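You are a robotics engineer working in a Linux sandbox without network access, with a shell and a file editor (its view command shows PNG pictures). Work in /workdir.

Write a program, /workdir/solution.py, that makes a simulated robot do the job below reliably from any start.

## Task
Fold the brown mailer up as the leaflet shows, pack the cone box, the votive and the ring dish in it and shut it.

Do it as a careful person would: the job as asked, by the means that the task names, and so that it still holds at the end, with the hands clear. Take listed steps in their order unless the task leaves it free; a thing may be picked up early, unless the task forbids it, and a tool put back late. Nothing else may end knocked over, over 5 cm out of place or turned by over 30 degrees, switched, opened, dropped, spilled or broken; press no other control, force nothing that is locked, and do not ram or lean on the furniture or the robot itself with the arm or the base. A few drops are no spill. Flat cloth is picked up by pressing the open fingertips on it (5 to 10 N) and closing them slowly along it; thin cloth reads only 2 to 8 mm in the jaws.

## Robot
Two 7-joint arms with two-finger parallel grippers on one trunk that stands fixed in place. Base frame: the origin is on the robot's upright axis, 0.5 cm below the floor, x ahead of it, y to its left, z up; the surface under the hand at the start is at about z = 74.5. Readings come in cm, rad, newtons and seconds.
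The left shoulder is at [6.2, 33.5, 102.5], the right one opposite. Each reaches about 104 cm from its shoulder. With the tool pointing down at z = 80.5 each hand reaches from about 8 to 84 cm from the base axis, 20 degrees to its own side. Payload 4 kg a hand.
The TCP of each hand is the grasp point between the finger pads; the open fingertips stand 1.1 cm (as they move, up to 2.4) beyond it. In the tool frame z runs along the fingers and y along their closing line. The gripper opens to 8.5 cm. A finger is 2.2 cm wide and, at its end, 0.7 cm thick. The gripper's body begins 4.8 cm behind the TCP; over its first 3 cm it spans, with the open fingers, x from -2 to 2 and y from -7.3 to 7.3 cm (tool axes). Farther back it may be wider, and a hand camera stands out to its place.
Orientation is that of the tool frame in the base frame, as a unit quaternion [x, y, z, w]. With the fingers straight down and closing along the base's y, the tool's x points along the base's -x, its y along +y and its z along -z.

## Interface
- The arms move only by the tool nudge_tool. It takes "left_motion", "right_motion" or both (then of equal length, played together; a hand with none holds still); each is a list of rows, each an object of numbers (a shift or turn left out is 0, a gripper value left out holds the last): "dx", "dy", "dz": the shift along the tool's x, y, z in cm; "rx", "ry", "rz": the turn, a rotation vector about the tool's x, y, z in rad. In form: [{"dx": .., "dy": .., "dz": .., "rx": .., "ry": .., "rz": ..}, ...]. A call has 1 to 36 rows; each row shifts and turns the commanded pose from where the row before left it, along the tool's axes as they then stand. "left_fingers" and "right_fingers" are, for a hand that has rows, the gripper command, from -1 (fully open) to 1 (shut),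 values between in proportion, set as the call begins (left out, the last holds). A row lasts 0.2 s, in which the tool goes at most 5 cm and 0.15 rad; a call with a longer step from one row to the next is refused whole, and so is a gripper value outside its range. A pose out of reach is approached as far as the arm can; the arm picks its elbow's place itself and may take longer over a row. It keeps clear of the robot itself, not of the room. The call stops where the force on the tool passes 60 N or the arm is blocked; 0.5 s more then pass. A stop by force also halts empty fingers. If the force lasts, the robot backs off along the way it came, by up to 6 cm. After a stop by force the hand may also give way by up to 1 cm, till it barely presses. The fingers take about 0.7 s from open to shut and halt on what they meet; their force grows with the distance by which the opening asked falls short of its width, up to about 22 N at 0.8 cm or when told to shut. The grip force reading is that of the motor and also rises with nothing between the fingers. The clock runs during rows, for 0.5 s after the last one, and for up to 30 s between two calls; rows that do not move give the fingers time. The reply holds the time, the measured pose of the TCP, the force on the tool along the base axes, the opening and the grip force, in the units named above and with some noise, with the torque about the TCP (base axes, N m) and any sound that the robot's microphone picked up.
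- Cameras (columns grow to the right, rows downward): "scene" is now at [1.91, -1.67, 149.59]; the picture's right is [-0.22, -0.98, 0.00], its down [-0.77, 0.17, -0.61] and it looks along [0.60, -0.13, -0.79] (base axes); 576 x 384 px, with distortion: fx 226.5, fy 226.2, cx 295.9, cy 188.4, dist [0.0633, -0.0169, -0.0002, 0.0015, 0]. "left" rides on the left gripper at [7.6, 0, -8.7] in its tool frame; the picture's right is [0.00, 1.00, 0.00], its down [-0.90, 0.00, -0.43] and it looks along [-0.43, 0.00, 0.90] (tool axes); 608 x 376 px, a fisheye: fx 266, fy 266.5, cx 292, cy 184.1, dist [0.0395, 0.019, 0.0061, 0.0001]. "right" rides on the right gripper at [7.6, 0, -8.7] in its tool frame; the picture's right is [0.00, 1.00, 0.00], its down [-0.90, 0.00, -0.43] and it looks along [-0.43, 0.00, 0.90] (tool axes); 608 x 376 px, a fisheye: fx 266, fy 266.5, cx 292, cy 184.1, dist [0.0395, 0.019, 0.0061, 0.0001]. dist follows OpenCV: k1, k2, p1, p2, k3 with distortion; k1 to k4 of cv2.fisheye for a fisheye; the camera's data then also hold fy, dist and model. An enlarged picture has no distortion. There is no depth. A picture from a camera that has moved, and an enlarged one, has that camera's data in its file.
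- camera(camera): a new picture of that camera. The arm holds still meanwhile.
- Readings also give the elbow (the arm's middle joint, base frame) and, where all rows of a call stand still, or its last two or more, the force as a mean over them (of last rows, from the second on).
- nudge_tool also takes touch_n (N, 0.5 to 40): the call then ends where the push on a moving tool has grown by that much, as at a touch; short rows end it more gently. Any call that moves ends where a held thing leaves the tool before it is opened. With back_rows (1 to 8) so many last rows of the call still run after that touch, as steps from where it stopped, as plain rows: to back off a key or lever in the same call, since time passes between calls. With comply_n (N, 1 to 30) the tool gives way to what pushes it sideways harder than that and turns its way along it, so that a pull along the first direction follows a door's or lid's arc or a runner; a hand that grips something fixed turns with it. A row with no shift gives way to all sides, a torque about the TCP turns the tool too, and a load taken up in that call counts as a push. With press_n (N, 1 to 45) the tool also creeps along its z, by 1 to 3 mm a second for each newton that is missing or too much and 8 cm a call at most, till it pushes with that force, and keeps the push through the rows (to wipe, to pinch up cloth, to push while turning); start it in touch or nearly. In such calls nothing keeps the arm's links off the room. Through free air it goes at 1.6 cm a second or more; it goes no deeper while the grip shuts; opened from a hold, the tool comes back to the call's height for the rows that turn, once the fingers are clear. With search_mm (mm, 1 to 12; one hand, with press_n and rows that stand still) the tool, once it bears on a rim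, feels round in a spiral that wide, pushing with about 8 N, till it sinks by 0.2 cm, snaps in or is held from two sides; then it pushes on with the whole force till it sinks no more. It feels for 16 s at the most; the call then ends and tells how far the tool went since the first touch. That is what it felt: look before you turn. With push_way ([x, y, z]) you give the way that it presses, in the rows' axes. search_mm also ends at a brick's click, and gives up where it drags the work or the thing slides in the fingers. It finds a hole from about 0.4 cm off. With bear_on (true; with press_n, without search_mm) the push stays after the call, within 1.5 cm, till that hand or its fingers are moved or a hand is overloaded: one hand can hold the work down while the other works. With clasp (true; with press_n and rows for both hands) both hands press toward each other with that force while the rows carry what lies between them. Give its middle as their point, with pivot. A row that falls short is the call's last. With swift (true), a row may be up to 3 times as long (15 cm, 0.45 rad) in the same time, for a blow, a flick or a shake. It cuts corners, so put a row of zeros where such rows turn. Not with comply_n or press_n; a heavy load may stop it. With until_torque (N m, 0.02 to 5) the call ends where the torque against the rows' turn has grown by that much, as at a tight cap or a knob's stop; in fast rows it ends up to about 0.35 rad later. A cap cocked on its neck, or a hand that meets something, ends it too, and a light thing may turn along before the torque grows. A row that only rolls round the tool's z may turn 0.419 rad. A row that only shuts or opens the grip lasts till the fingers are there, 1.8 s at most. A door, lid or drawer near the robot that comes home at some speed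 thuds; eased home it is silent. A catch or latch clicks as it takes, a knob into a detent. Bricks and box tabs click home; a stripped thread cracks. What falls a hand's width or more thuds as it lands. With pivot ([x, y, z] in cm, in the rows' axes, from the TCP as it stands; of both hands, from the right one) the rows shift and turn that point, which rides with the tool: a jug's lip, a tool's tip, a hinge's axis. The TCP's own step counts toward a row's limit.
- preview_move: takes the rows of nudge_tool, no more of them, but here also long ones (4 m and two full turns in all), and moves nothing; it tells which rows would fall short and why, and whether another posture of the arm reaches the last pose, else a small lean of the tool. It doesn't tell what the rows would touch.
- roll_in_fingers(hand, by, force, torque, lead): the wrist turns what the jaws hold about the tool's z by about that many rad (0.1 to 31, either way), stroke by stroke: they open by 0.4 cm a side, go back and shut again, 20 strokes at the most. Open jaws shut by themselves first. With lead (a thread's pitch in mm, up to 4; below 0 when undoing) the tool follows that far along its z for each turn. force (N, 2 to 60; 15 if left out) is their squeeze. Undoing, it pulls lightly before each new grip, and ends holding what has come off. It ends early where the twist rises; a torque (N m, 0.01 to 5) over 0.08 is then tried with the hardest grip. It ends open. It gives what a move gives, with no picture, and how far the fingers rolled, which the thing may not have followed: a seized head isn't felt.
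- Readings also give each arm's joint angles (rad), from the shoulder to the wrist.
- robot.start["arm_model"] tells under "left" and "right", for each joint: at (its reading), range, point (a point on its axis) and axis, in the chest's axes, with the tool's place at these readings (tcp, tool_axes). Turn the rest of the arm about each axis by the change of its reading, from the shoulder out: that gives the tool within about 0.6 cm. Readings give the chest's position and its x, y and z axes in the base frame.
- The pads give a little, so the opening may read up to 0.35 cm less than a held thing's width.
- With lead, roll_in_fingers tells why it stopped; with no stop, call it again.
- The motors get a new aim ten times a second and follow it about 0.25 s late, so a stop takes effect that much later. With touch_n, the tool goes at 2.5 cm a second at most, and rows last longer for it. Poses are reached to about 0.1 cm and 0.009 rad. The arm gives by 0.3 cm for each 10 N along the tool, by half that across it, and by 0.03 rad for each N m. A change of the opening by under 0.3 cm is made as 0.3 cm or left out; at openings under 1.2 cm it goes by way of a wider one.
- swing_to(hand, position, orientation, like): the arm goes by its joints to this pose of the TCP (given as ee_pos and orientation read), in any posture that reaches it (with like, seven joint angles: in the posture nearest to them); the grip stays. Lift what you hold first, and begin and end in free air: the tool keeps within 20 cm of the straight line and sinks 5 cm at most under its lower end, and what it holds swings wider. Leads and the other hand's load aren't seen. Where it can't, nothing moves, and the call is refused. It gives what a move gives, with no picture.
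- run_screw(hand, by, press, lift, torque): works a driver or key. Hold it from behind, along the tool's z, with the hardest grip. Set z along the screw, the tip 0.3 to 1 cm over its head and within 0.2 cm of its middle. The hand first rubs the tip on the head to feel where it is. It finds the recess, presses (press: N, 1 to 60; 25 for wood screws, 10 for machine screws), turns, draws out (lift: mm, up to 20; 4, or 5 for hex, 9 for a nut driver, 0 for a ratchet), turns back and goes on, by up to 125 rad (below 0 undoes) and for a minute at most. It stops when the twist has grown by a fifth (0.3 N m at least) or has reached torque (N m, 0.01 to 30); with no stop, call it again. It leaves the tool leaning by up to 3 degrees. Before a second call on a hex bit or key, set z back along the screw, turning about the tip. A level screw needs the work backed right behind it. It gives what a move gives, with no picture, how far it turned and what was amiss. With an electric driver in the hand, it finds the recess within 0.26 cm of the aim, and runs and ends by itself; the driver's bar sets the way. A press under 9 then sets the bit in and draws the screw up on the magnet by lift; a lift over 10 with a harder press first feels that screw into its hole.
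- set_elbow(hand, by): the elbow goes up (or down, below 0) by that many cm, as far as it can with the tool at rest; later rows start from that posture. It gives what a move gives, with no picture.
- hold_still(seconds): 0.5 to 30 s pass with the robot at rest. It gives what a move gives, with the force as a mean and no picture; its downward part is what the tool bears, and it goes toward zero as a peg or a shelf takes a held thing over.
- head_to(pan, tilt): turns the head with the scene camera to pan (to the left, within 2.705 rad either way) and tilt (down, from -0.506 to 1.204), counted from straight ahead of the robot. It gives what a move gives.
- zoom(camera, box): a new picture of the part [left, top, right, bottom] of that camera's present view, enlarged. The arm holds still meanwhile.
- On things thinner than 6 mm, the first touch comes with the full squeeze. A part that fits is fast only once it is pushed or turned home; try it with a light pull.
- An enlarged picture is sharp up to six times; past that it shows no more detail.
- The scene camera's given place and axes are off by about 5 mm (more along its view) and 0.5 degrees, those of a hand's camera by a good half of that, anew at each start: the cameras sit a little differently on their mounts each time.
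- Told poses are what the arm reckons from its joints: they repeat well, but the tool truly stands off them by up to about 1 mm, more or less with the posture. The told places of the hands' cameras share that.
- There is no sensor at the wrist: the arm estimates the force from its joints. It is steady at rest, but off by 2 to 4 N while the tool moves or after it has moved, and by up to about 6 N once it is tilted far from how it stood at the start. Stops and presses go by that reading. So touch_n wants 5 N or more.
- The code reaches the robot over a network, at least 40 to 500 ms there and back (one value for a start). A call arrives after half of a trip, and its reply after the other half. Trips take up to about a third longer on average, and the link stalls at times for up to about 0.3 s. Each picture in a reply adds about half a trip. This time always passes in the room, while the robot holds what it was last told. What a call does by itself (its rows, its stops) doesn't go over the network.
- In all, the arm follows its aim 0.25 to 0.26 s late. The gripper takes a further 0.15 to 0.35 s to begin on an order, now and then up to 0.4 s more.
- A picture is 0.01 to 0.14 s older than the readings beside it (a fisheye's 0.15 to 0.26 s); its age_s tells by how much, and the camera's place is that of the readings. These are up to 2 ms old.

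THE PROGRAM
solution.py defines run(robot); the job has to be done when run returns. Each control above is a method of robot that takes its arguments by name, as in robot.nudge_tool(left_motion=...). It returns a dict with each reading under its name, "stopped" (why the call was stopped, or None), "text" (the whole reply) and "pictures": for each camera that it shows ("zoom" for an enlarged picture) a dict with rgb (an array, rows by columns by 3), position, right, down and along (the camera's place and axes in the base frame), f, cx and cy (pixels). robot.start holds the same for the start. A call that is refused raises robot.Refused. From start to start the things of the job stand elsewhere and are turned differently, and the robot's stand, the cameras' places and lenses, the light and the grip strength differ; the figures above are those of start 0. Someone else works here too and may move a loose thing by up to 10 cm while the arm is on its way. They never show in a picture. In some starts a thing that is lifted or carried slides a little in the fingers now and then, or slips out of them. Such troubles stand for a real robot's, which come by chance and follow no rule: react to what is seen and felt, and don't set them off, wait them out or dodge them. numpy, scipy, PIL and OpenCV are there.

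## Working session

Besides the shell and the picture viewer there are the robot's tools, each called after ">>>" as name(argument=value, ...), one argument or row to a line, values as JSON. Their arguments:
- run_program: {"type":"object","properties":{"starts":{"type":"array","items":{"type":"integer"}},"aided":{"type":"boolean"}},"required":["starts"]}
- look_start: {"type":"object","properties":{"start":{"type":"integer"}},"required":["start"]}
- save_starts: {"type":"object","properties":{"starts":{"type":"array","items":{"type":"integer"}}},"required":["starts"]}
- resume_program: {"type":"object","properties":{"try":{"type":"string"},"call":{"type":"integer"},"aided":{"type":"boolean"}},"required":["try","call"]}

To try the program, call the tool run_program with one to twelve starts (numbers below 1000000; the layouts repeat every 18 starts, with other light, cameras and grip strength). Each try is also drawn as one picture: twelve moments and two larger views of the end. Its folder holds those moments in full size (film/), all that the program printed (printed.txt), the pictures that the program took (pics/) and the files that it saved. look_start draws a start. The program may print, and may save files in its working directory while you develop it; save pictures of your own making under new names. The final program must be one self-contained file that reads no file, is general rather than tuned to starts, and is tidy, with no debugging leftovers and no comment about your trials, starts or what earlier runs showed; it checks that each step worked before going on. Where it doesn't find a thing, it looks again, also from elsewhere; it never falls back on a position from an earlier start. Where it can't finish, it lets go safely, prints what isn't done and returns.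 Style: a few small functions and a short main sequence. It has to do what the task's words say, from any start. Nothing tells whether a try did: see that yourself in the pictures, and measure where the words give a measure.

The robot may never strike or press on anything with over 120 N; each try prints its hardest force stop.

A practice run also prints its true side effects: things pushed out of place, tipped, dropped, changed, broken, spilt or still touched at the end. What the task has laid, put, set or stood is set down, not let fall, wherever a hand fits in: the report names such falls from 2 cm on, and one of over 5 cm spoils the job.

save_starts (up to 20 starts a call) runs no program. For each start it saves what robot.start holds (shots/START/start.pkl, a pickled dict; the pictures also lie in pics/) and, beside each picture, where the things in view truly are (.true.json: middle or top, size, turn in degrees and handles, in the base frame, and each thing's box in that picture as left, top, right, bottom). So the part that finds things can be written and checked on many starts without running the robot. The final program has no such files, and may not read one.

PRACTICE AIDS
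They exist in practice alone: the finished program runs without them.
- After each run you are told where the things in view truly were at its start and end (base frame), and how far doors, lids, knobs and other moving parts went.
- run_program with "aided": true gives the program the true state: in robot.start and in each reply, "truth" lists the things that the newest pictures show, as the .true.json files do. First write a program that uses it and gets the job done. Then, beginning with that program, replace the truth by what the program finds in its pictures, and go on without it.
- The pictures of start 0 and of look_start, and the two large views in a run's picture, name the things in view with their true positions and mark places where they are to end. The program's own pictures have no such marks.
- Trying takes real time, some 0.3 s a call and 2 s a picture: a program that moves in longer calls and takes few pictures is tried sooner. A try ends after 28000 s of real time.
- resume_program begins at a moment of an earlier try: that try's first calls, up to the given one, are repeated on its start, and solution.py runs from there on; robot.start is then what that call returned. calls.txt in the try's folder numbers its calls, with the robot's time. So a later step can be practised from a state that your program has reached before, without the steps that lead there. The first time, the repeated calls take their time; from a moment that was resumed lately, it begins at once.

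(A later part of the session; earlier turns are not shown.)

View /workdir/tmp/a.png

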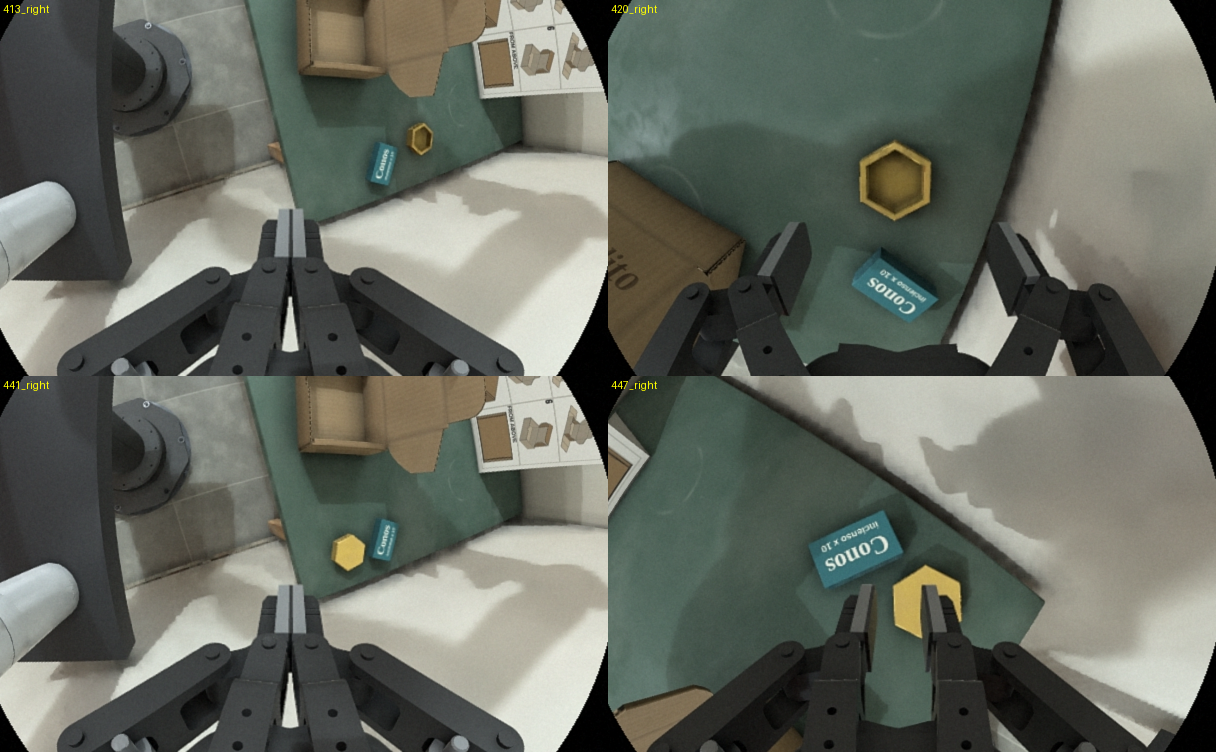

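View /workdir/runs/102_start304/film.png

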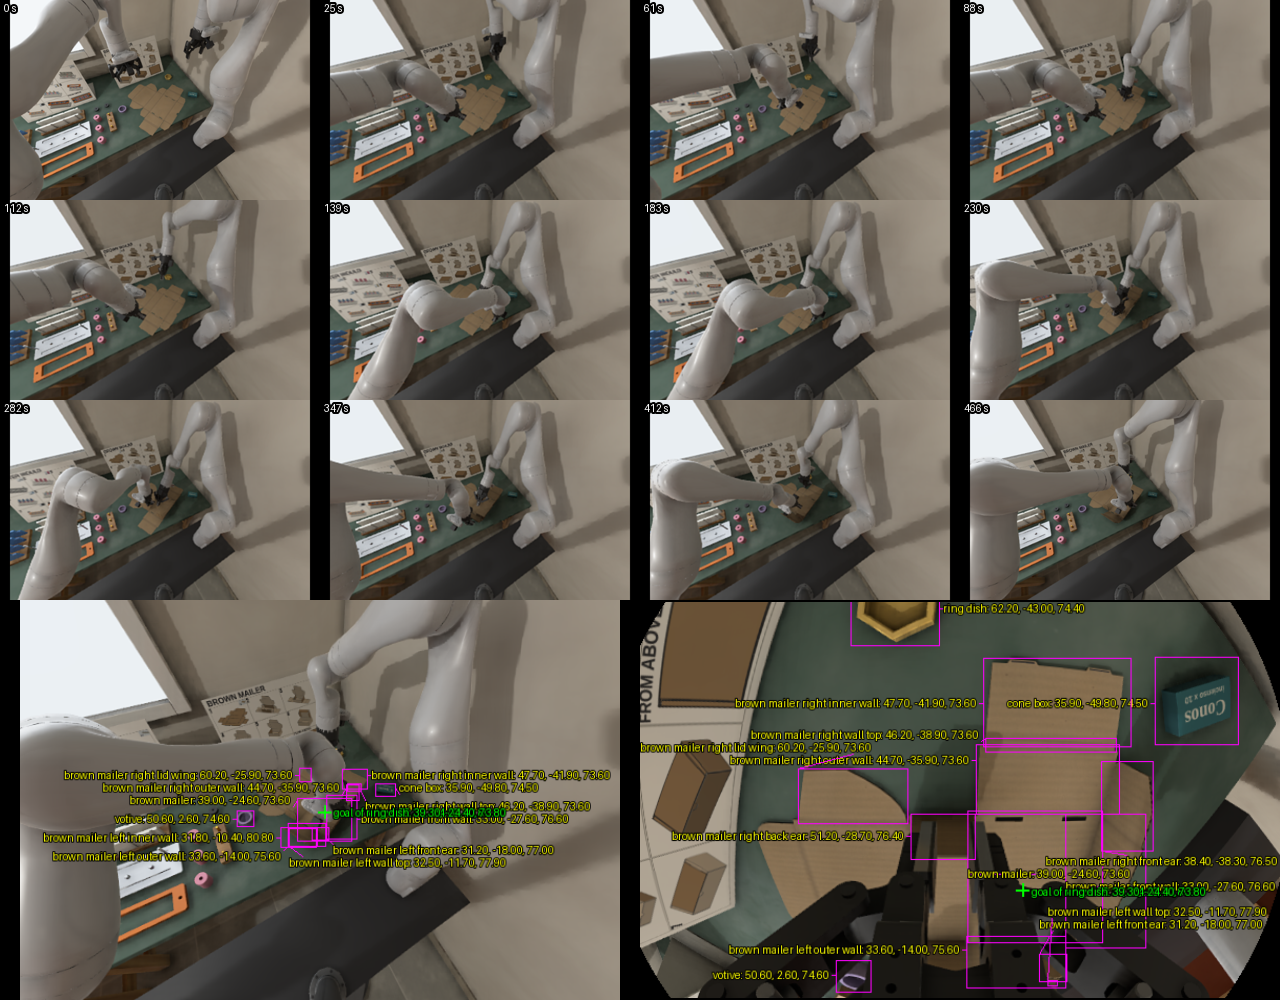

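View /workdir/runs/102_start307/film.png

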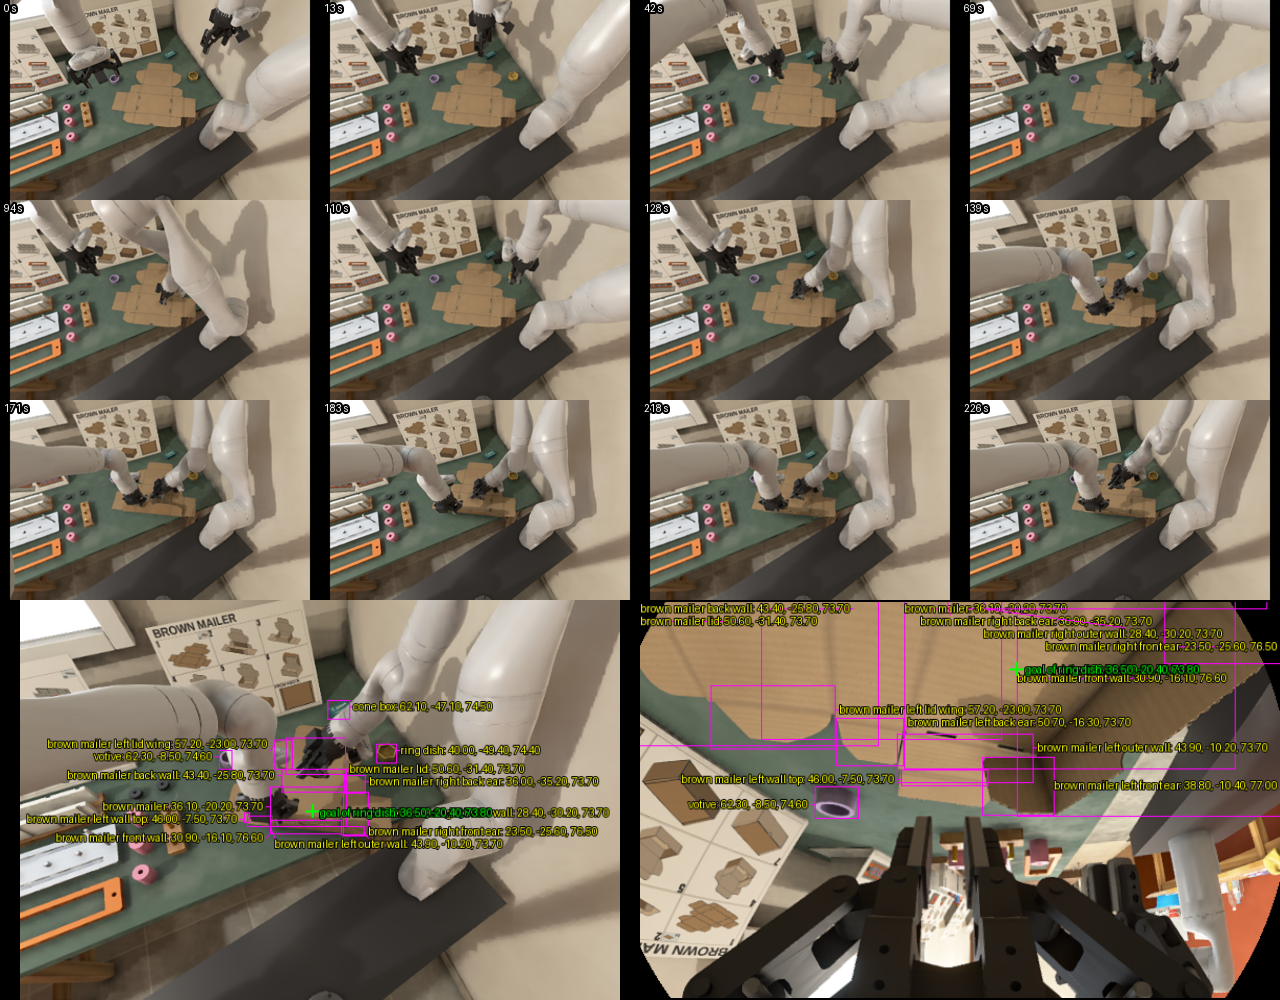

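View /workdir/runs/102_start308/film.png

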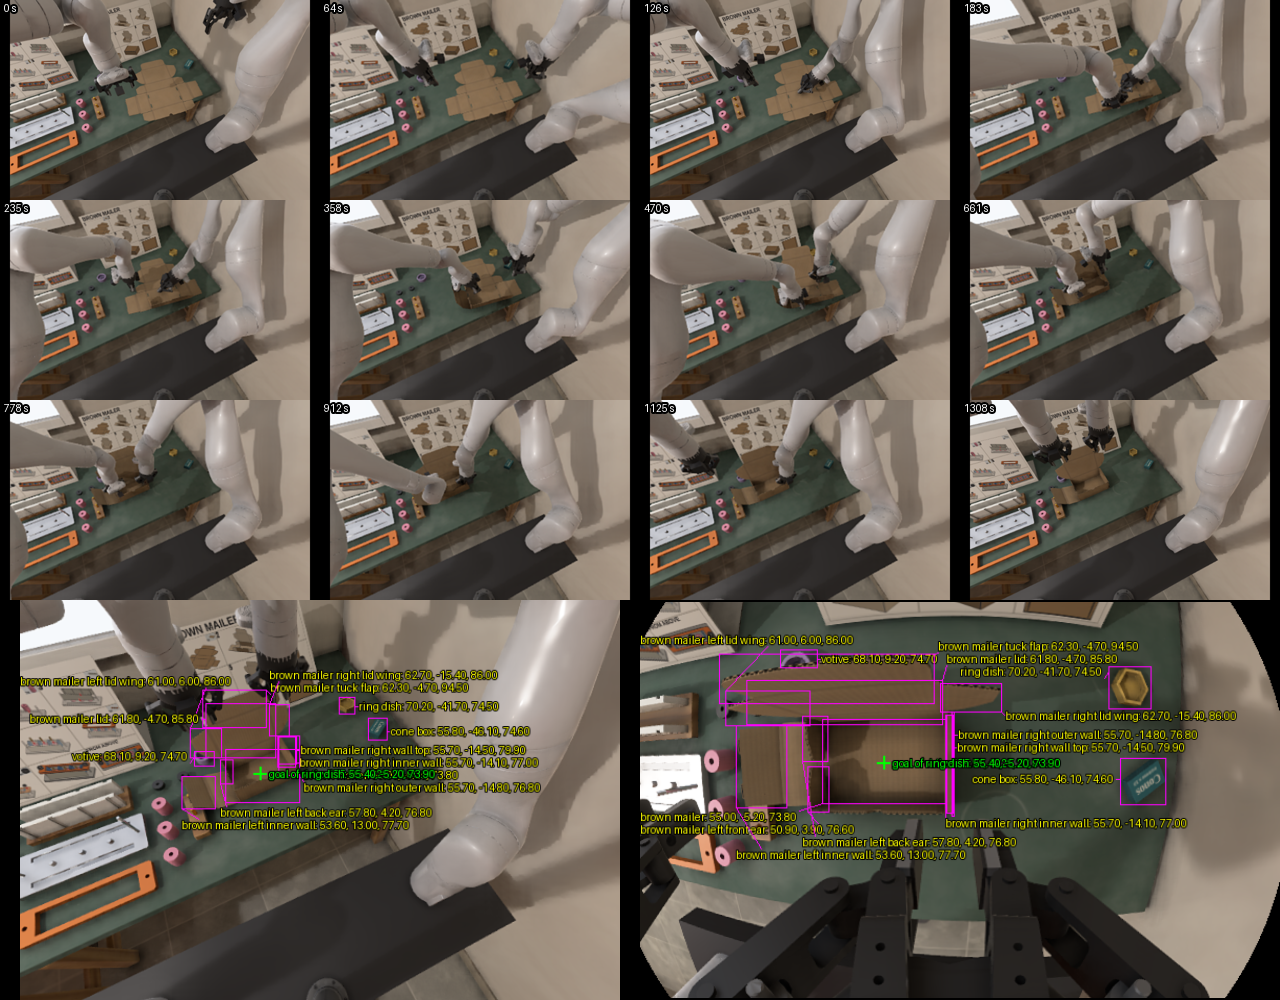

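```bash
cd /workdir && dev/b t7 && cat dev/t7.py dev/e
```

```text
def trial(g):
    _run(g.robot)
    log('END', *[f'{a}={b}' for a, b in g.robot.shown.items()])
#!/bin/bash
# end states of a run
if [ -z "$1" ]; then n=$(ls /workdir/runs | cut -d_ -f1 | sort -n | tail -1); else n=$(printf %03d $((10#$1))); fi
for d in /workdir/runs/${n}_start*; do echo "${d##*start}: $(grep END $d/log.txt | grep -oE ' (l|tf|fw|lwt|rwt|ring|voti|cone)=[^ ]*' | tr -d '\n') | $(grep -E '  AGAIN' $d/log.txt | tr '\n' ';') | pk $(grep -c 'close look' $d/log.txt) th $(grep -c thud $d/log.txt) tabs $(grep -c 'press_tabs W' $d/log.txt) minroom $(grep '   room' $d/log.txt | awk '{print $2}' | sort -n | head -1) $(grep -oE 'STOOP|limit at 60 N|the [a-z ]* leant[^N]*N|Trouble.*|REFUSED.{50}|Error.*' $d/log.txt | head -4 | tr '\n' ';')"; done
```

>>> run_program(
  starts=[301,304,307,308,312,313,314,315,316,317],
  aided=true,
)

```text
start 301: the program ran to its end; ended at 1398 s after 640 calls; force stops 0; side effects: none; picture: runs/103_start301/film.png
truly, at the start (base frame, cm): brown mailer middle [55.6, 1.9, 74.2], turned -97.0 degrees; cone box middle [63.1, -28.3, 75.0], turned 76.0 degrees; brown mailer inside top [55.9, 1.9, 74.3], turned -97.0 degrees; votive middle [72.9, 19.2, 75.1], turned 92.0 degrees; ring dish middle [72.1, -23.5, 74.9], turned 87.0 degrees; brown mailer left front ear middle [48.1, 15.0, 74.2], turned to -0.0 degrees (shut 90.0, open 0.0); brown mailer left outer wall middle [57.2, 14.5, 74.2], turned to 0.0 degrees (shut 90.0, open 0.0); brown mailer left wall top middle [57.6, 17.8, 74.2], turned to 0.0 degrees (shut 90.0, open 0.0); brown mailer left inner wall middle [58.1, 21.1, 74.2], turned to 0.0 degrees (shut 90.0, open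 0.0); brown mailer front wall middle [46.5, 3.1, 74.2], turned to 0.0 degrees (shut 90.0, open 0.0); brown mailer left back ear middle [66.1, 12.6, 74.2], turned to 0.0 degrees (shut 90.0, open 0.0); drain pin middle [46.3, 32.4, 76.8], turned -76.0 degrees; drain pin middle [51.0, 33.6, 76.8], turned -76.0 degrees; brown mailer right inner wall middle [53.0, -17.3, 74.2], turned to 0.0 degrees (shut 90.0, open 0.0); drain pin middle [55.6, 34.7, 76.8], turned -76.0 degrees; brown mailer right wall top middle [53.5, -14.0, 74.2], turned to 0.0 degrees (shut 90.0, open 0.0)
truly, at the end (base frame, cm): brown mailer middle [54.0, -3.2, 74.2], turned -83.0 degrees; brown mailer left wall top middle [52.8, 6.0, 80.3], turned to 91.6 degrees (shut 90.0, open 0.0); brown mailer left outer wall middle [52.8, 6.3, 77.3], turned to 89.6 degrees (shut 90.0, open 0.0); brown mailer left lid wing middle [52.9, 5.1, 77.8], turned to 92.6 degrees (shut 90.0, open 0.0); brown mailer left inner wall middle [52.9, 5.6, 77.3], turned to 87.7 degrees (shut 90.0, open 0.0); brown mailer lid middle [54.0, -3.2, 80.1], turned to 91.0 degrees (shut 90.0, open 0.0); brown mailer front wall middle [47.8, -4.0, 77.2], turned to 89.1 degrees (shut 90.0, open 0.0); brown mailer tuck flap middle [48.1, -3.9, 77.1], turned to 88.6 degrees (shut 90.0, open 0.0); brown mailer back wall middle [60.0, -2.5, 77.3], turned to 91.2 degrees (shut 90.0, open 0.0); brown mailer right wall top middle [55.1, -12.4, 80.3], turned to 85.9 degrees (shut 90.0, open 0.0); brown mailer right lid wing middle [55.0, -11.5, 77.8], turned to 92.6 degrees (shut 90.0, open 0.0); brown mailer right outer wall middle [55.1, -12.7, 77.3], turned to 89.6 degrees (shut 90.0, open 0.0); brown mailer right inner wall middle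 [55.1, -12.0, 77.3], turned to 93.4 degrees (shut 90.0, open 0.0); drain pin middle [46.3, 32.4, 76.8], turned -76.0 degrees; drain pin middle [51.0, 33.6, 76.8], turned -76.0 degrees; pin block middle [51.0, 33.6, 75.1], turned -76.0 degrees
truly, parts that move: brown mailer left front ear turns from 90 (shut) to 0 (open) degrees: -0 at the start, -3.3 to 147.1 on the way, 89.5 at the end; brown mailer left outer wall turns from 90 (shut) to 0 (open) degrees: 0 at the start, 0 to 90.4 on the way, 89.6 at the end; brown mailer left wall top turns from 90 (shut) to 0 (open) degrees: 0 at the start, 0 to 93.1 on the way, 91.6 at the end; brown mailer left inner wall turns from 90 (shut) to 0 (open) degrees: 0 at the start, 0 to 112.2 on the way, 87.7 at the end; brown mailer front wall turns from 90 (shut) to 0 (open) degrees: 0 at the start, 0 to 136.1 on the way, 89.1 at the end; brown mailer left back ear turns from 90 (shut) to 0 (open) degrees: 0 at the start, 0 to 156.4 on the way, 89.5 at the end; brown mailer right inner wall turns from 90 (shut) to 0 (open) degrees: 0 at the start, 0 to 121.2 on the way, 93.4 at the end; brown mailer right wall top turns from 90 (shut) to 0 (open) degrees: 0 at the start, 0 to 91.3 on the way, 85.9 at the end
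The mailer is folded, packed and shut.

start 304: the program ran to its end; ended at 1306 s after 570 calls; force stops 0; side effects: none; picture: runs/103_start304/film.png
truly, at the start (base frame, cm): brown mailer middle [38.3, -24.8, 73.6], turned -62.0 degrees; cone box middle [35.9, -49.8, 74.5], turned 48.0 degrees; brown mailer inside top [38.7, -24.6, 73.8], turned -62.0 degrees; votive middle [50.6, 2.6, 74.6], turned 135.0 degrees; ring dish middle [62.2, -43.0, 74.4], turned 171.0 degrees; brown mailer left back ear middle [40.7, -9.9, 73.6], turned to 0.0 degrees (shut 90.0, open 0.0); brown mailer left lid wing middle [49.5, -6.7, 73.6], turned to 0.0 degrees (shut 90.0, open 0.0); brown mailer right inner wall middle [47.4, -41.9, 73.6], turned to 0.0 degrees (shut 90.0, open 0.0); brown mailer right wall top middle [45.8, -38.9, 73.6], turned to 0.0 degrees (shut 90.0, open 0.0); brown mailer back wall middle [46.5, -20.4, 73.6], turned to -0.0 degrees (shut 90.0, open 0.0); brown mailer lid middle [54.4, -16.2, 73.6], turned to -0.0 degrees (shut 90.0, open 0.0); brown mailer right front ear middle [35.9, -39.6, 73.6], turned to -0.0 degrees (shut 90.0, open 0.0); brown mailer right outer wall middle [44.2, -35.9, 73.6], turned to 0.0 degrees (shut 90.0, open 0.0); brown mailer left outer wall middle [32.4, -13.6, 73.6], turned to 0.0 degrees (shut 90.0, open 0.0); brown mailer left wall top middle [30.8, -10.6, 73.6], turned to 0.0 degrees (shut 90.0, open 0.0); brown mailer left inner wall middle [29.3, -7.6, 73.6], turned to 0.0 degrees (shut 90.0, open 0.0)
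truly, at the end (base frame, cm): brown mailer right wall top middle [54.1, -23.4, 79.8], turned to 85.0 degrees (shut 90.0, open 0.0); brown mailer right outer wall middle [54.1, -23.7, 76.7], turned to 89.6 degrees (shut 90.0, open 0.0); brown mailer right lid wing middle [54.0, -22.4, 77.2], turned to 93.5 degrees (shut 90.0, open 0.0); brown mailer right inner wall middle [54.0, -23.0, 76.8], turned to 94.3 degrees (shut 90.0, open 0.0); brown mailer lid middle [53.3, -14.1, 79.5], turned to 91.0 degrees (shut 90.0, open 0.0); brown mailer front wall middle [47.1, -14.6, 76.6], turned to 89.1 degrees (shut 90.0, open 0.0); brown mailer tuck flap middle [47.4, -14.6, 76.6], turned to 88.6 degrees (shut 90.0, open 0.0); brown mailer back wall middle [59.4, -13.6, 76.7], turned to 91.2 degrees (shut 90.0, open 0.0); drain pin middle [49.8, 11.7, 76.3], turned -93.0 degrees; brown mailer left wall top middle [52.6, -4.9, 79.8], turned to 85.1 degrees (shut 90.0, open 0.0); drain pin middle [45.0, 11.9, 76.3], turned -93.0 degrees; brown mailer left lid wing middle [52.6, -5.8, 77.2], turned to 92.1 degrees (shut 90.0, open 0.0); brown mailer left inner wall middle [52.6, -5.3, 76.8], turned to 94.2 degrees (shut 90.0, open 0.0); pin block middle [45.0, 11.9, 74.6], turned -93.0 degrees; brown mailer left outer wall middle [52.5, -4.5, 76.7], turned to 89.6 degrees (shut 90.0, open 0.0); drain pin middle [40.2, 12.2, 76.3], turned -93.0 degrees
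truly, parts that move: brown mailer left back ear turns from 90 (shut) to 0 (open) degrees: 0 at the start, 0 to 157 on the way, 89.5 at the end; brown mailer left lid wing turns from 90 (shut) to 0 (open) degrees: 0 at the start, 0 to 156.8 on the way, 92.1 at the end; brown mailer right inner wall turns from 90 (shut) to 0 (open) degrees: 0 at the start, 0 to 120.7 on the way, 94.3 at the end; brown mailer right wall top turns from 90 (shut) to 0 (open) degrees: 0 at the start, 0 to 89.6 on the way, 85 at the end; brown mailer back wall turns from 90 (shut) to 0 (open) degrees: -0 at the start, -0 to 92.2 on the way, 91.2 at the end; brown mailer lid turns from 90 (shut) to 0 (open) degrees: -0 at the start, -2.7 to 91 on the way, 91 at the end; brown mailer right front ear turns from 90 (shut) to 0 (open) degrees: -0 at the start, -2.6 to 147.8 on the way, 89.5 at the end; brown mailer right outer wall turns from 90 (shut) to 0 (open) degrees: 0 at the start, -0.1 to 90.4 on the way, 89.6 at the end
The mailer is folded, packed and shut.

start 307: the program ran to its end; ended at 1459 s after 590 calls; force stops 0; side effects: none; picture: runs/103_start307/film.png
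truly, at the start (base frame, cm): brown mailer middle [36.2, -20.2, 73.7], turned -128.0 degrees; cone box middle [62.1, -47.1, 74.5], turned -87.0 degrees; brown mailer inside top [36.5, -20.5, 73.8], turned -128.0 degrees; votive middle [62.3, -8.5, 74.6], turned -137.0 degrees; ring dish middle [40.0, -49.4, 74.4], turned 12.0 degrees; brown mailer left front ear middle [36.3, -5.2, 73.7], turned to -0.0 degrees (shut 90.0, open 0.0); brown mailer left outer wall middle [43.9, -10.2, 73.7], turned to 0.0 degrees (shut 90.0, open 0.0); brown mailer left wall top middle [46.0, -7.5, 73.7], turned to 0.0 degrees (shut 90.0, open 0.0); brown mailer left inner wall middle [48.0, -4.9, 73.7], turned to 0.0 degrees (shut 90.0, open 0.0); brown mailer right inner wall middle [24.3, -35.5, 73.7], turned to 0.0 degrees (shut 90.0, open 0.0); brown mailer right back ear middle [36.0, -35.3, 73.7], turned to 0.0 degrees (shut 90.0, open 0.0); drain pin middle [44.1, 13.1, 76.3], turned -99.0 degrees; brown mailer right wall top middle [26.4, -32.9, 73.7], turned to 0.0 degrees (shut 90.0, open 0.0); brown mailer front wall middle [28.9, -14.6, 73.7], turned to 0.0 degrees (shut 90.0, open 0.0); drain pin middle [48.9, 12.4, 76.3], turned -99.0 degrees; brown mailer right outer wall middle [28.4, -30.2, 73.7], turned to 0.0 degrees (shut 90.0, open 0.0)
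truly, at the end (base frame, cm): brown mailer middle [48.4, -10.0, 73.7], turned -85.0 degrees; brown mailer right wall top middle [49.2, -19.2, 79.8], turned to 89.9 degrees (shut 90.0, open 0.0); brown mailer right lid wing middle [49.1, -18.3, 77.3], turned to 91.9 degrees (shut 90.0, open 0.0); brown mailer right outer wall middle [49.2, -19.5, 76.7], turned to 89.5 degrees (shut 90.0, open 0.0); brown mailer right inner wall middle [49.2, -18.8, 76.8], turned to 89.4 degrees (shut 90.0, open 0.0); brown mailer lid middle [48.5, -10.0, 79.5], turned to 91.0 degrees (shut 90.0, open 0.0); brown mailer front wall middle [42.3, -10.5, 76.7], turned to 89.1 degrees (shut 90.0, open 0.0); brown mailer tuck flap middle [42.6, -10.5, 76.6], turned to 88.6 degrees (shut 90.0, open 0.0); brown mailer back wall middle [54.5, -9.5, 76.7], turned to 91.3 degrees (shut 90.0, open 0.0); drain pin middle [48.9, 12.4, 76.3], turned -99.0 degrees; drain pin middle [44.1, 13.1, 76.3], turned -99.0 degrees; brown mailer left wall top middle [47.7, -0.7, 79.8], turned to 93.4 degrees (shut 90.0, open 0.0); drain pin middle [53.6, 11.7, 76.3], turned -99.0 degrees; brown mailer left lid wing middle [47.8, -1.7, 77.3], turned to 93.9 degrees (shut 90.0, open 0.0); pin block middle [48.9, 12.4, 74.6], turned -99.0 degrees; planter core middle [48.0, 20.1, 75.7], turned 81.0 degrees
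truly, parts that move: brown mailer left front ear turns from 90 (shut) to 0 (open) degrees: -0 at the start, -4.2 to 148.5 on the way, 89.5 at the end; brown mailer left outer wall turns from 90 (shut) to 0 (open) degrees: 0 at the start, 0 to 90.4 on the way, 89.6 at the end; brown mailer left wall top turns from 90 (shut) to 0 (open) degrees: 0 at the start, 0 to 94.9 on the way, 93.4 at the end; brown mailer left inner wall turns from 90 (shut) to 0 (open) degrees: 0 at the start, 0 to 122.2 on the way, 85.9 at the end; brown mailer right inner wall turns from 90 (shut) to 0 (open) degrees: 0 at the start, 0 to 119 on the way, 89.4 at the end; brown mailer right back ear turns from 90 (shut) to 0 (open) degrees: 0 at the start, 0 to 154.7 on the way, 89.5 at the end; brown mailer right wall top turns from 90 (shut) to 0 (open) degrees: 0 at the start, 0 to 94.9 on the way, 89.9 at the end; brown mailer front wall turns from 90 (shut) to 0 (open) degrees: 0 at the start, 0 to 136.7 on the way, 89.1 at the end
The mailer is folded, packed and shut.

start 308: the program ran to its end; ended at 1551 s after 595 calls; force stops 0; side effects: none; picture: runs/103_start308/film.png
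truly, at the start (base frame, cm): brown mailer middle [39.8, -21.0, 73.8], turned -97.0 degrees; cone box middle [55.8, -46.1, 74.6], turned 127.0 degrees; brown mailer inside top [40.2, -21.1, 73.9], turned -97.0 degrees; votive middle [68.1, 9.2, 74.7], turned 174.0 degrees; ring dish middle [70.2, -41.7, 74.5], turned -87.0 degrees; brown mailer left inner wall middle [42.0, -1.8, 73.8], turned to 0.0 degrees (shut 90.0, open 0.0); brown mailer left wall top middle [41.7, -5.1, 73.8], turned to 0.0 degrees (shut 90.0, open 0.0); brown mailer left outer wall middle [41.3, -8.5, 73.8], turned to 0.0 degrees (shut 90.0, open 0.0); brown mailer left front ear middle [32.2, -8.1, 73.8], turned to -0.0 degrees (shut 90.0, open 0.0); drain pin middle [43.6, 15.3, 76.4], turned -88.0 degrees; drain pin middle [48.4, 15.5, 76.4], turned -88.0 degrees; brown mailer left back ear middle [50.2, -10.2, 73.8], turned to 0.0 degrees (shut 90.0, open 0.0); pin block middle [48.4, 15.5, 74.7], turned -88.0 degrees; drain pin middle [53.2, 15.6, 76.4], turned -88.0 degrees; planter core middle [38.1, 22.6, 75.8], turned 92.0 degrees; brown mailer front wall middle [30.7, -20.0, 73.8], turned to 0.0 degrees (shut 90.0, open 0.0)
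truly, at the end (base frame, cm): brown mailer left wall top middle [52.5, 4.0, 79.9], turned to 85.7 degrees (shut 90.0, open 0.0); brown mailer left outer wall middle [52.4, 4.3, 76.8], turned to 89.6 degrees (shut 90.0, open 0.0); brown mailer left lid wing middle [52.5, 3.0, 77.4], turned to 94.6 degrees (shut 90.0, open 0.0); brown mailer left inner wall middle [52.5, 3.6, 76.9], turned to 93.6 degrees (shut 90.0, open 0.0); drain pin middle [48.4, 15.5, 76.4], turned -88.0 degrees; drain pin middle [53.2, 15.6, 76.4], turned -88.0 degrees; drain pin middle [43.6, 15.3, 76.4], turned -88.0 degrees; pin block middle [48.4, 15.5, 74.7], turned -88.0 degrees; brown mailer lid middle [53.1, -5.2, 79.6], turned to 91.0 degrees (shut 90.0, open 0.0); brown mailer front wall middle [46.9, -5.7, 76.8], turned to 89.1 degrees (shut 90.0, open 0.0); brown mailer tuck flap middle [47.2, -5.7, 76.7], turned to 88.6 degrees (shut 90.0, open 0.0); brown mailer back wall middle [59.2, -4.8, 76.8], turned to 91.3 degrees (shut 90.0, open 0.0); planter core middle [46.1, 22.9, 75.8], turned 92.0 degrees; planter core middle [54.1, 23.2, 75.8], turned 92.0 degrees; thumb nut middle [62.8, 16.4, 74.5], turned 92.0 degrees; planter core middle [38.1, 22.6, 75.8], turned 92.0 degrees
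truly, parts that move: brown mailer left inner wall turns from 90 (shut) to 0 (open) degrees: 0 at the start, 0 to 124.7 on the way, 93.6 at the end; brown mailer left wall top turns from 90 (shut) to 0 (open) degrees: 0 at the start, 0 to 87.1 on the way, 85.7 at the end; brown mailer left outer wall turns from 90 (shut) to 0 (open) degrees: 0 at the start, 0 to 90.5 on the way, 89.6 at the end; brown mailer left front ear turns from 90 (shut) to 0 (open) degrees: -0 at the start, -3.3 to 149.8 on the way, 89.5 at the end; brown mailer left back ear turns from 90 (shut) to 0 (open) degrees: 0 at the start, 0 to 155.7 on the way, 89.5 at the end; brown mailer front wall turns from 90 (shut) to 0 (open) degrees: 0 at the start, 0 to 136.2 on the way, 89.1 at the end; brown mailer right inner wall turns from 90 (shut) to 0 (open) degrees: 0 at the start, 0 to 120.2 on the way, 96.3 at the end; brown mailer right wall top turns from 90 (shut) to 0 (open) degrees: 0 at the start, 0 to 89.2 on the way, 83 at the end
The mailer is folded, packed and shut.

start 312: the program ran to its end; ended at 1312 s after 563 calls; force stops 0; side effects: none; picture: runs/103_start312/film.png
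truly, at the start (base frame, cm): brown mailer middle [39.6, -19.4, 74.2], turned -88.0 degrees; cone box middle [50.7, -41.0, 75.0], turned 99.0 degrees; brown mailer inside top [40.0, -19.4, 74.3], turned -88.0 degrees; votive middle [56.5, 5.1, 75.1], turned 164.0 degrees; ring dish middle [59.7, -38.9, 74.9], turned 136.0 degrees; brown mailer left inner wall middle [38.9, 0.0, 74.2], turned to 0.0 degrees (shut 90.0, open 0.0); brown mailer left wall top middle [39.1, -3.4, 74.2], turned to 0.0 degrees (shut 90.0, open 0.0); brown mailer left outer wall middle [39.2, -6.8, 74.2], turned to 0.0 degrees (shut 90.0, open 0.0); brown mailer left front ear middle [30.1, -7.7, 74.2], turned to -0.0 degrees (shut 90.0, open 0.0); brown mailer left back ear middle [48.3, -7.1, 74.2], turned to 0.0 degrees (shut 90.0, open 0.0); drain pin middle [39.1, 20.7, 76.8], turned -93.0 degrees; brown mailer front wall middle [30.5, -19.7, 74.2], turned to 0.0 degrees (shut 90.0, open 0.0); drain pin middle [43.9, 20.5, 76.8], turned -93.0 degrees; brown mailer right front ear middle [31.0, -31.7, 74.2], turned to -0.0 degrees (shut 90.0, open 0.0); brown mailer back wall middle [48.8, -19.1, 74.2], turned to -0.0 degrees (shut 90.0, open 0.0); brown mailer left lid wing middle [57.6, -8.0, 74.2], turned to 0.0 degrees (shut 90.0, open 0.0)
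truly, at the end (base frame, cm): brown mailer middle [54.5, -12.1, 74.2], turned -85.0 degrees; brown mailer right wall top middle [55.3, -21.3, 80.3], turned to 86.2 degrees (shut 90.0, open 0.0); brown mailer right outer wall middle [55.3, -21.7, 77.3], turned to 89.6 degrees (shut 90.0, open 0.0); brown mailer right lid wing middle [55.2, -20.4, 77.8], turned to 94.1 degrees (shut 90.0, open 0.0); brown mailer right inner wall middle [55.2, -21.0, 77.3], turned to 93.1 degrees (shut 90.0, open 0.0); brown mailer lid middle [54.5, -12.1, 80.1], turned to 90.9 degrees (shut 90.0, open 0.0); brown mailer front wall middle [48.3, -12.6, 77.2], turned to 89.1 degrees (shut 90.0, open 0.0); brown mailer tuck flap middle [48.6, -12.6, 77.1], turned to 88.7 degrees (shut 90.0, open 0.0); brown mailer back wall middle [60.5, -11.6, 77.3], turned to 91.2 degrees (shut 90.0, open 0.0); brown mailer left wall top middle [53.7, -2.9, 80.3], turned to 90.2 degrees (shut 90.0, open 0.0); brown mailer left lid wing middle [53.8, -3.8, 77.8], turned to 92.1 degrees (shut 90.0, open 0.0); brown mailer left inner wall middle [53.7, -3.2, 77.3], turned to 89.2 degrees (shut 90.0, open 0.0); drain pin middle [48.7, 20.3, 76.8], turned -93.0 degrees; brown mailer left outer wall middle [53.6, -2.5, 77.3], turned to 89.5 degrees (shut 90.0, open 0.0); drain pin middle [43.9, 20.5, 76.8], turned -93.0 degrees; thumb nut middle [58.4, 20.3, 74.9], turned 87.0 degrees
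truly, parts that move: brown mailer left inner wall turns from 90 (shut) to 0 (open) degrees: 0 at the start, 0 to 115.6 on the way, 89.2 at the end; brown mailer left wall top turns from 90 (shut) to 0 (open) degrees: 0 at the start, 0 to 91.5 on the way, 90.2 at the end; brown mailer left outer wall turns from 90 (shut) to 0 (open) degrees: 0 at the start, 0 to 90.4 on the way, 89.5 at the end; brown mailer left front ear turns from 90 (shut) to 0 (open) degrees: -0 at the start, -1.5 to 148.4 on the way, 89.5 at the end; brown mailer left back ear turns from 90 (shut) to 0 (open) degrees: 0 at the start, 0 to 157 on the way, 89.5 at the end; brown mailer front wall turns from 90 (shut) to 0 (open) degrees: 0 at the start, 0 to 135 on the way, 89.1 at the end; brown mailer right front ear turns from 90 (shut) to 0 (open) degrees: -0 at the start, -1.5 to 149 on the way, 89.5 at the end; brown mailer back wall turns from 90 (shut) to 0 (open) degrees: -0 at the start, -0 to 92.2 on the way, 91.2 at the end
The mailer is folded, packed and shut.

start 313: the program ran to its end; ended at 1456 s after 596 calls; force stops 0; side effects: none; picture: runs/103_start313/film.png
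truly, at the start (base frame, cm): brown mailer middle [47.3, -18.9, 73.7], turned -95.0 degrees; cone box middle [54.2, -47.5, 74.6], turned 7.0 degrees; brown mailer inside top [47.7, -19.0, 73.9], turned -95.0 degrees; votive middle [71.0, 9.0, 74.7], turned -123.0 degrees; ring dish middle [65.0, -42.0, 74.5], turned -172.0 degrees; brown mailer right inner wall middle [45.8, -38.2, 73.7], turned to 0.0 degrees (shut 90.0, open 0.0); brown mailer right wall top middle [46.1, -34.9, 73.7], turned to 0.0 degrees (shut 90.0, open 0.0); brown mailer right outer wall middle [46.3, -31.5, 73.7], turned to 0.0 degrees (shut 90.0, open 0.0); brown mailer right front ear middle [37.3, -30.2, 73.7], turned to -0.0 degrees (shut 90.0, open 0.0); brown mailer right back ear middle [55.4, -31.6, 73.7], turned to 0.0 degrees (shut 90.0, open 0.0); brown mailer left front ear middle [39.2, -6.3, 73.7], turned to -0.0 degrees (shut 90.0, open 0.0); brown mailer left inner wall middle [48.8, 0.4, 73.7], turned to 0.0 degrees (shut 90.0, open 0.0); brown mailer left wall top middle [48.6, -2.9, 73.7], turned to 0.0 degrees (shut 90.0, open 0.0); brown mailer left outer wall middle [48.3, -6.3, 73.7], turned to 0.0 degrees (shut 90.0, open 0.0); brown mailer front wall middle [38.2, -18.2, 73.7], turned to 0.0 degrees (shut 90.0, open 0.0); drain pin middle [48.3, 17.7, 76.4], turned -92.0 degrees
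truly, at the end (base frame, cm): brown mailer left wall top middle [52.4, 5.1, 79.9], turned to 81.0 degrees (shut 90.0, open 0.0); brown mailer left outer wall middle [52.3, 5.5, 76.8], turned to 89.6 degrees (shut 90.0, open 0.0); brown mailer left lid wing middle [52.5, 4.1, 77.3], turned to 95.8 degrees (shut 90.0, open 0.0); brown mailer left inner wall middle [52.4, 4.8, 76.9], turned to 98.2 degrees (shut 90.0, open 0.0); drain pin middle [48.3, 17.7, 76.4], turned -92.0 degrees; drain pin middle [53.1, 17.5, 76.4], turned -92.0 degrees; brown mailer lid middle [53.6, -4.1, 79.6], turned to 91.0 degrees (shut 90.0, open 0.0); pin block middle [53.1, 17.5, 74.7], turned -92.0 degrees; drain pin middle [57.9, 17.3, 76.4], turned -92.0 degrees; brown mailer front wall middle [47.4, -4.9, 76.7], turned to 89.1 degrees (shut 90.0, open 0.0); brown mailer tuck flap middle [47.7, -4.8, 76.6], turned to 88.6 degrees (shut 90.0, open 0.0); brown mailer back wall middle [59.6, -3.3, 76.8], turned to 91.3 degrees (shut 90.0, open 0.0); planter core middle [51.4, 25.1, 75.8], turned 88.0 degrees; planter core middle [43.4, 25.5, 75.8], turned 88.0 degrees; planter core middle [59.4, 24.8, 75.8], turned 88.0 degrees; brown mailer right wall top middle [54.8, -13.3, 79.8], turned to 85.0 degrees (shut 90.0, open 0.0)
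truly, parts that move: brown mailer right inner wall turns from 90 (shut) to 0 (open) degrees: 0 at the start, 0 to 119.9 on the way, 94.3 at the end; brown mailer right wall top turns from 90 (shut) to 0 (open) degrees: 0 at the start, 0 to 90.3 on the way, 85 at the end; brown mailer right outer wall turns from 90 (shut) to 0 (open) degrees: 0 at the start, 0 to 90.4 on the way, 89.6 at the end; brown mailer right front ear turns from 90 (shut) to 0 (open) degrees: -0 at the start, -4.2 to 152.5 on the way, 89.5 at the end; brown mailer right back ear turns from 90 (shut) to 0 (open) degrees: 0 at the start, 0 to 156.7 on the way, 89.5 at the end; brown mailer left front ear turns from 90 (shut) to 0 (open) degrees: -0 at the start, -4.2 to 149.7 on the way, 89.5 at the end; brown mailer left inner wall turns from 90 (shut) to 0 (open) degrees: 0 at the start, 0 to 123.6 on the way, 98.2 at the end; brown mailer left wall top turns from 90 (shut) to 0 (open) degrees: 0 at the start, -0.4 to 82.5 on the way, 81 at the end
The mailer is folded, packed and shut.

start 314: the program ran to its end; ended at 1429 s after 579 calls; force stops 0; side effects: none; picture: runs/103_start314/film.png
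truly, at the start (base frame, cm): brown mailer middle [33.3, -9.2, 73.3], turned -106.0 degrees; cone box middle [54.7, -34.8, 74.1], turned -14.0 degrees; brown mailer inside top [33.7, -9.3, 73.4], turned -106.0 degrees; votive middle [56.6, 5.5, 74.2], turned -136.0 degrees; ring dish middle [45.1, -40.0, 74.0], turned -51.0 degrees; brown mailer right inner wall middle [27.8, -27.7, 73.3], turned to 0.0 degrees (shut 90.0, open 0.0); brown mailer right wall top middle [28.8, -24.6, 73.3], turned to 0.0 degrees (shut 90.0, open 0.0); brown mailer right back ear middle [38.6, -23.2, 73.3], turned to 0.0 degrees (shut 90.0, open 0.0); brown mailer right outer wall middle [29.7, -21.3, 73.3], turned to 0.0 degrees (shut 90.0, open 0.0); brown mailer right lid wing middle [47.9, -24.7, 73.3], turned to 0.0 degrees (shut 90.0, open 0.0); brown mailer left outer wall middle [36.9, 3.0, 73.3], turned to 0.0 degrees (shut 90.0, open 0.0); brown mailer left wall top middle [37.8, 6.2, 73.3], turned to 0.0 degrees (shut 90.0, open 0.0); brown mailer left inner wall middle [38.8, 9.4, 73.3], turned to 0.0 degrees (shut 90.0, open 0.0); brown mailer right front ear middle [21.2, -18.1, 73.3], turned to -0.0 degrees (shut 90.0, open 0.0); brown mailer left back ear middle [45.4, -0.3, 73.3], turned to 0.0 degrees (shut 90.0, open 0.0); brown mailer left front ear middle [28.0, 4.9, 73.3], turned to -0.0 degrees (shut 90.0, open 0.0)
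truly, at the end (base frame, cm): brown mailer right wall top middle [52.8, -22.7, 79.4], turned to 85.6 degrees (shut 90.0, open 0.0); brown mailer right outer wall middle [52.9, -23.0, 76.3], turned to 89.6 degrees (shut 90.0, open 0.0); brown mailer right lid wing middle [52.8, -21.7, 76.9], turned to 94.3 degrees (shut 90.0, open 0.0); brown mailer right inner wall middle [52.8, -22.3, 76.4], turned to 93.7 degrees (shut 90.0, open 0.0); brown mailer lid middle [52.2, -13.4, 79.1], turned to 90.9 degrees (shut 90.0, open 0.0); brown mailer front wall middle [46.0, -13.9, 76.3], turned to 89.1 degrees (shut 90.0, open 0.0); brown mailer tuck flap middle [46.3, -13.8, 76.2], turned to 88.7 degrees (shut 90.0, open 0.0); brown mailer back wall middle [58.2, -13.0, 76.3], turned to 91.2 degrees (shut 90.0, open 0.0); brown mailer left wall top middle [51.5, -4.2, 79.4], turned to 85.5 degrees (shut 90.0, open 0.0); brown mailer left lid wing middle [51.6, -5.0, 76.9], turned to 91.5 degrees (shut 90.0, open 0.0); brown mailer left inner wall middle [51.5, -4.5, 76.4], turned to 93.8 degrees (shut 90.0, open 0.0); brown mailer left outer wall middle [51.5, -3.8, 76.3], turned to 89.6 degrees (shut 90.0, open 0.0); drain pin middle [43.5, 21.3, 75.9], turned -90.0 degrees; thumb nut middle [53.2, 21.8, 74.0], turned 90.0 degrees; drain pin middle [38.7, 21.3, 75.9], turned -90.0 degrees; mailer leaflet middle [76.1, -12.7, 86.4], turned -88.0 degrees
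truly, parts that move: brown mailer right inner wall turns from 90 (shut) to 0 (open) degrees: 0 at the start, 0 to 120 on the way, 93.7 at the end; brown mailer right wall top turns from 90 (shut) to 0 (open) degrees: 0 at the start, 0 to 90.7 on the way, 85.6 at the end; brown mailer right back ear turns from 90 (shut) to 0 (open) degrees: 0 at the start, 0 to 156.2 on the way, 89.5 at the end; brown mailer right outer wall turns from 90 (shut) to 0 (open) degrees: 0 at the start, 0 to 90.4 on the way, 89.6 at the end; brown mailer right lid wing turns from 90 (shut) to 0 (open) degrees: 0 at the start, -0.8 to 160.6 on the way, 94.3 at the end; brown mailer left outer wall turns from 90 (shut) to 0 (open) degrees: 0 at the start, 0 to 90.5 on the way, 89.6 at the end; brown mailer left wall top turns from 90 (shut) to 0 (open) degrees: 0 at the start, 0 to 86.9 on the way, 85.5 at the end; brown mailer left inner wall turns from 90 (shut) to 0 (open) degrees: 0 at the start, 0 to 118.1 on the way, 93.8 at the end
The mailer is folded, packed and shut.

start 315: the program ran to its end; ended at 1307 s after 562 calls; force stops 0; side effects: none; picture: runs/103_start315/film.png
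truly, at the start (base frame, cm): brown mailer middle [43.4, -7.1, 73.5], turned -122.0 degrees; cone box middle [41.3, -32.3, 74.4], turned -119.0 degrees; brown mailer inside top [43.8, -7.3, 73.7], turned -122.0 degrees; votive middle [67.3, 8.1, 74.5], turned -25.0 degrees; ring dish middle [73.6, -31.7, 74.3], turned -14.0 degrees; brown mailer right lid wing middle [53.3, -25.9, 73.5], turned to 0.0 degrees (shut 90.0, open 0.0); brown mailer right back ear middle [44.7, -22.1, 73.5], turned to 0.0 degrees (shut 90.0, open 0.0); brown mailer left inner wall middle [53.8, 9.3, 73.5], turned to 0.0 degrees (shut 90.0, open 0.0); brown mailer left wall top middle [52.0, 6.5, 73.5], turned to 0.0 degrees (shut 90.0, open 0.0); brown mailer left outer wall middle [50.2, 3.6, 73.5], turned to 0.0 degrees (shut 90.0, open 0.0); brown mailer lid middle [58.9, -16.8, 73.5], turned to -0.0 degrees (shut 90.0, open 0.0); drain pin middle [53.6, 23.9, 76.2], turned -88.0 degrees; brown mailer tuck flap middle [66.2, -21.4, 73.5], turned to -0.0 degrees (shut 90.0, open 0.0); drain pin middle [48.8, 23.7, 76.2], turned -88.0 degrees; brown mailer left back ear middle [57.5, -1.8, 73.5], turned to 0.0 degrees (shut 90.0, open 0.0); brown mailer left front ear middle [42.1, 7.9, 73.5], turned to -0.0 degrees (shut 90.0, open 0.0)
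truly, at the end (base frame, cm): brown mailer left wall top middle [53.9, 3.1, 79.7], turned to 85.2 degrees (shut 90.0, open 0.0); brown mailer left outer wall middle [53.9, 3.4, 76.6], turned to 89.6 degrees (shut 90.0, open 0.0); brown mailer left lid wing middle [54.0, 2.1, 77.1], turned to 94.3 degrees (shut 90.0, open 0.0); brown mailer left inner wall middle [54.0, 2.7, 76.7], turned to 94.1 degrees (shut 90.0, open 0.0); brown mailer lid middle [54.8, -6.1, 79.4], turned to 90.9 degrees (shut 90.0, open 0.0); brown mailer front wall middle [48.6, -6.7, 76.5], turned to 89.1 degrees (shut 90.0, open 0.0); brown mailer tuck flap middle [48.9, -6.6, 76.5], turned to 88.7 degrees (shut 90.0, open 0.0); brown mailer back wall middle [60.8, -5.6, 76.6], turned to 91.3 degrees (shut 90.0, open 0.0); drain pin middle [48.8, 23.7, 76.2], turned -88.0 degrees; drain pin middle [44.0, 23.5, 76.2], turned -88.0 degrees; pin block middle [48.8, 23.7, 74.5], turned -88.0 degrees; brown mailer right wall top middle [55.5, -15.4, 79.7], turned to 84.8 degrees (shut 90.0, open 0.0); brown mailer right lid wing middle [55.4, -14.4, 77.1], turned to 92.5 degrees (shut 90.0, open 0.0); brown mailer right inner wall middle [55.5, -15.0, 76.7], turned to 94.5 degrees (shut 90.0, open 0.0); brown mailer right outer wall middle [55.6, -15.7, 76.6], turned to 89.6 degrees (shut 90.0, open 0.0); planter core middle [46.6, 31.1, 75.6], turned 92.0 degrees
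truly, parts that move: brown mailer right lid wing turns from 90 (shut) to 0 (open) degrees: 0 at the start, -0.8 to 157.2 on the way, 92.5 at the end; brown mailer right back ear turns from 90 (shut) to 0 (open) degrees: 0 at the start, 0 to 155.5 on the way, 89.5 at the end; brown mailer left inner wall turns from 90 (shut) to 0 (open) degrees: 0 at the start, 0 to 137.8 on the way, 94.1 at the end; brown mailer left wall top turns from 90 (shut) to 0 (open) degrees: 0 at the start, 0 to 86.7 on the way, 85.2 at the end; brown mailer left outer wall turns from 90 (shut) to 0 (open) degrees: 0 at the start, 0 to 90.5 on the way, 89.6 at the end; brown mailer lid turns from 90 (shut) to 0 (open) degrees: -0 at the start, -2.7 to 91 on the way, 90.9 at the end; brown mailer tuck flap turns from 90 (shut) to 0 (open) degrees: -0 at the start, -0 to 143.4 on the way, 88.7 at the end; brown mailer left back ear turns from 90 (shut) to 0 (open) degrees: 0 at the start, 0 to 156.2 on the way, 89.5 at the end
The mailer is folded, packed and shut.

start 316: the program ran to its end; ended at 1419 s after 620 calls; force stops 0; side effects: none; picture: runs/103_start316/film.png
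truly, at the start (base frame, cm): brown mailer middle [43.6, -22.6, 74.9], turned -116.0 degrees; cone box middle [48.7, -47.8, 75.8], turned 17.0 degrees; brown mailer inside top [44.0, -22.8, 75.1], turned -116.0 degrees; votive middle [66.4, -3.0, 75.9], turned -119.0 degrees; ring dish middle [63.4, -51.0, 75.7], turned 47.0 degrees; brown mailer left front ear middle [40.9, -7.9, 74.9], turned to -0.0 degrees (shut 90.0, open 0.0); drain pin middle [50.4, 9.1, 77.6], turned -103.0 degrees; brown mailer left wall top middle [50.8, -8.3, 74.9], turned to 0.0 degrees (shut 90.0, open 0.0); brown mailer left outer wall middle [49.3, -11.3, 74.9], turned to 0.0 degrees (shut 90.0, open 0.0); brown mailer left inner wall middle [52.3, -5.3, 74.9], turned to 0.0 degrees (shut 90.0, open 0.0); brown mailer front wall middle [35.4, -18.6, 74.9], turned to 0.0 degrees (shut 90.0, open 0.0); drain pin middle [55.1, 8.0, 77.6], turned -103.0 degrees; pin block middle [55.1, 8.0, 75.9], turned -103.0 degrees; planter core middle [47.0, 17.5, 77.0], turned 77.0 degrees; drain pin middle [59.7, 6.9, 77.6], turned -103.0 degrees; planter core middle [54.8, 15.8, 77.0], turned 77.0 degrees
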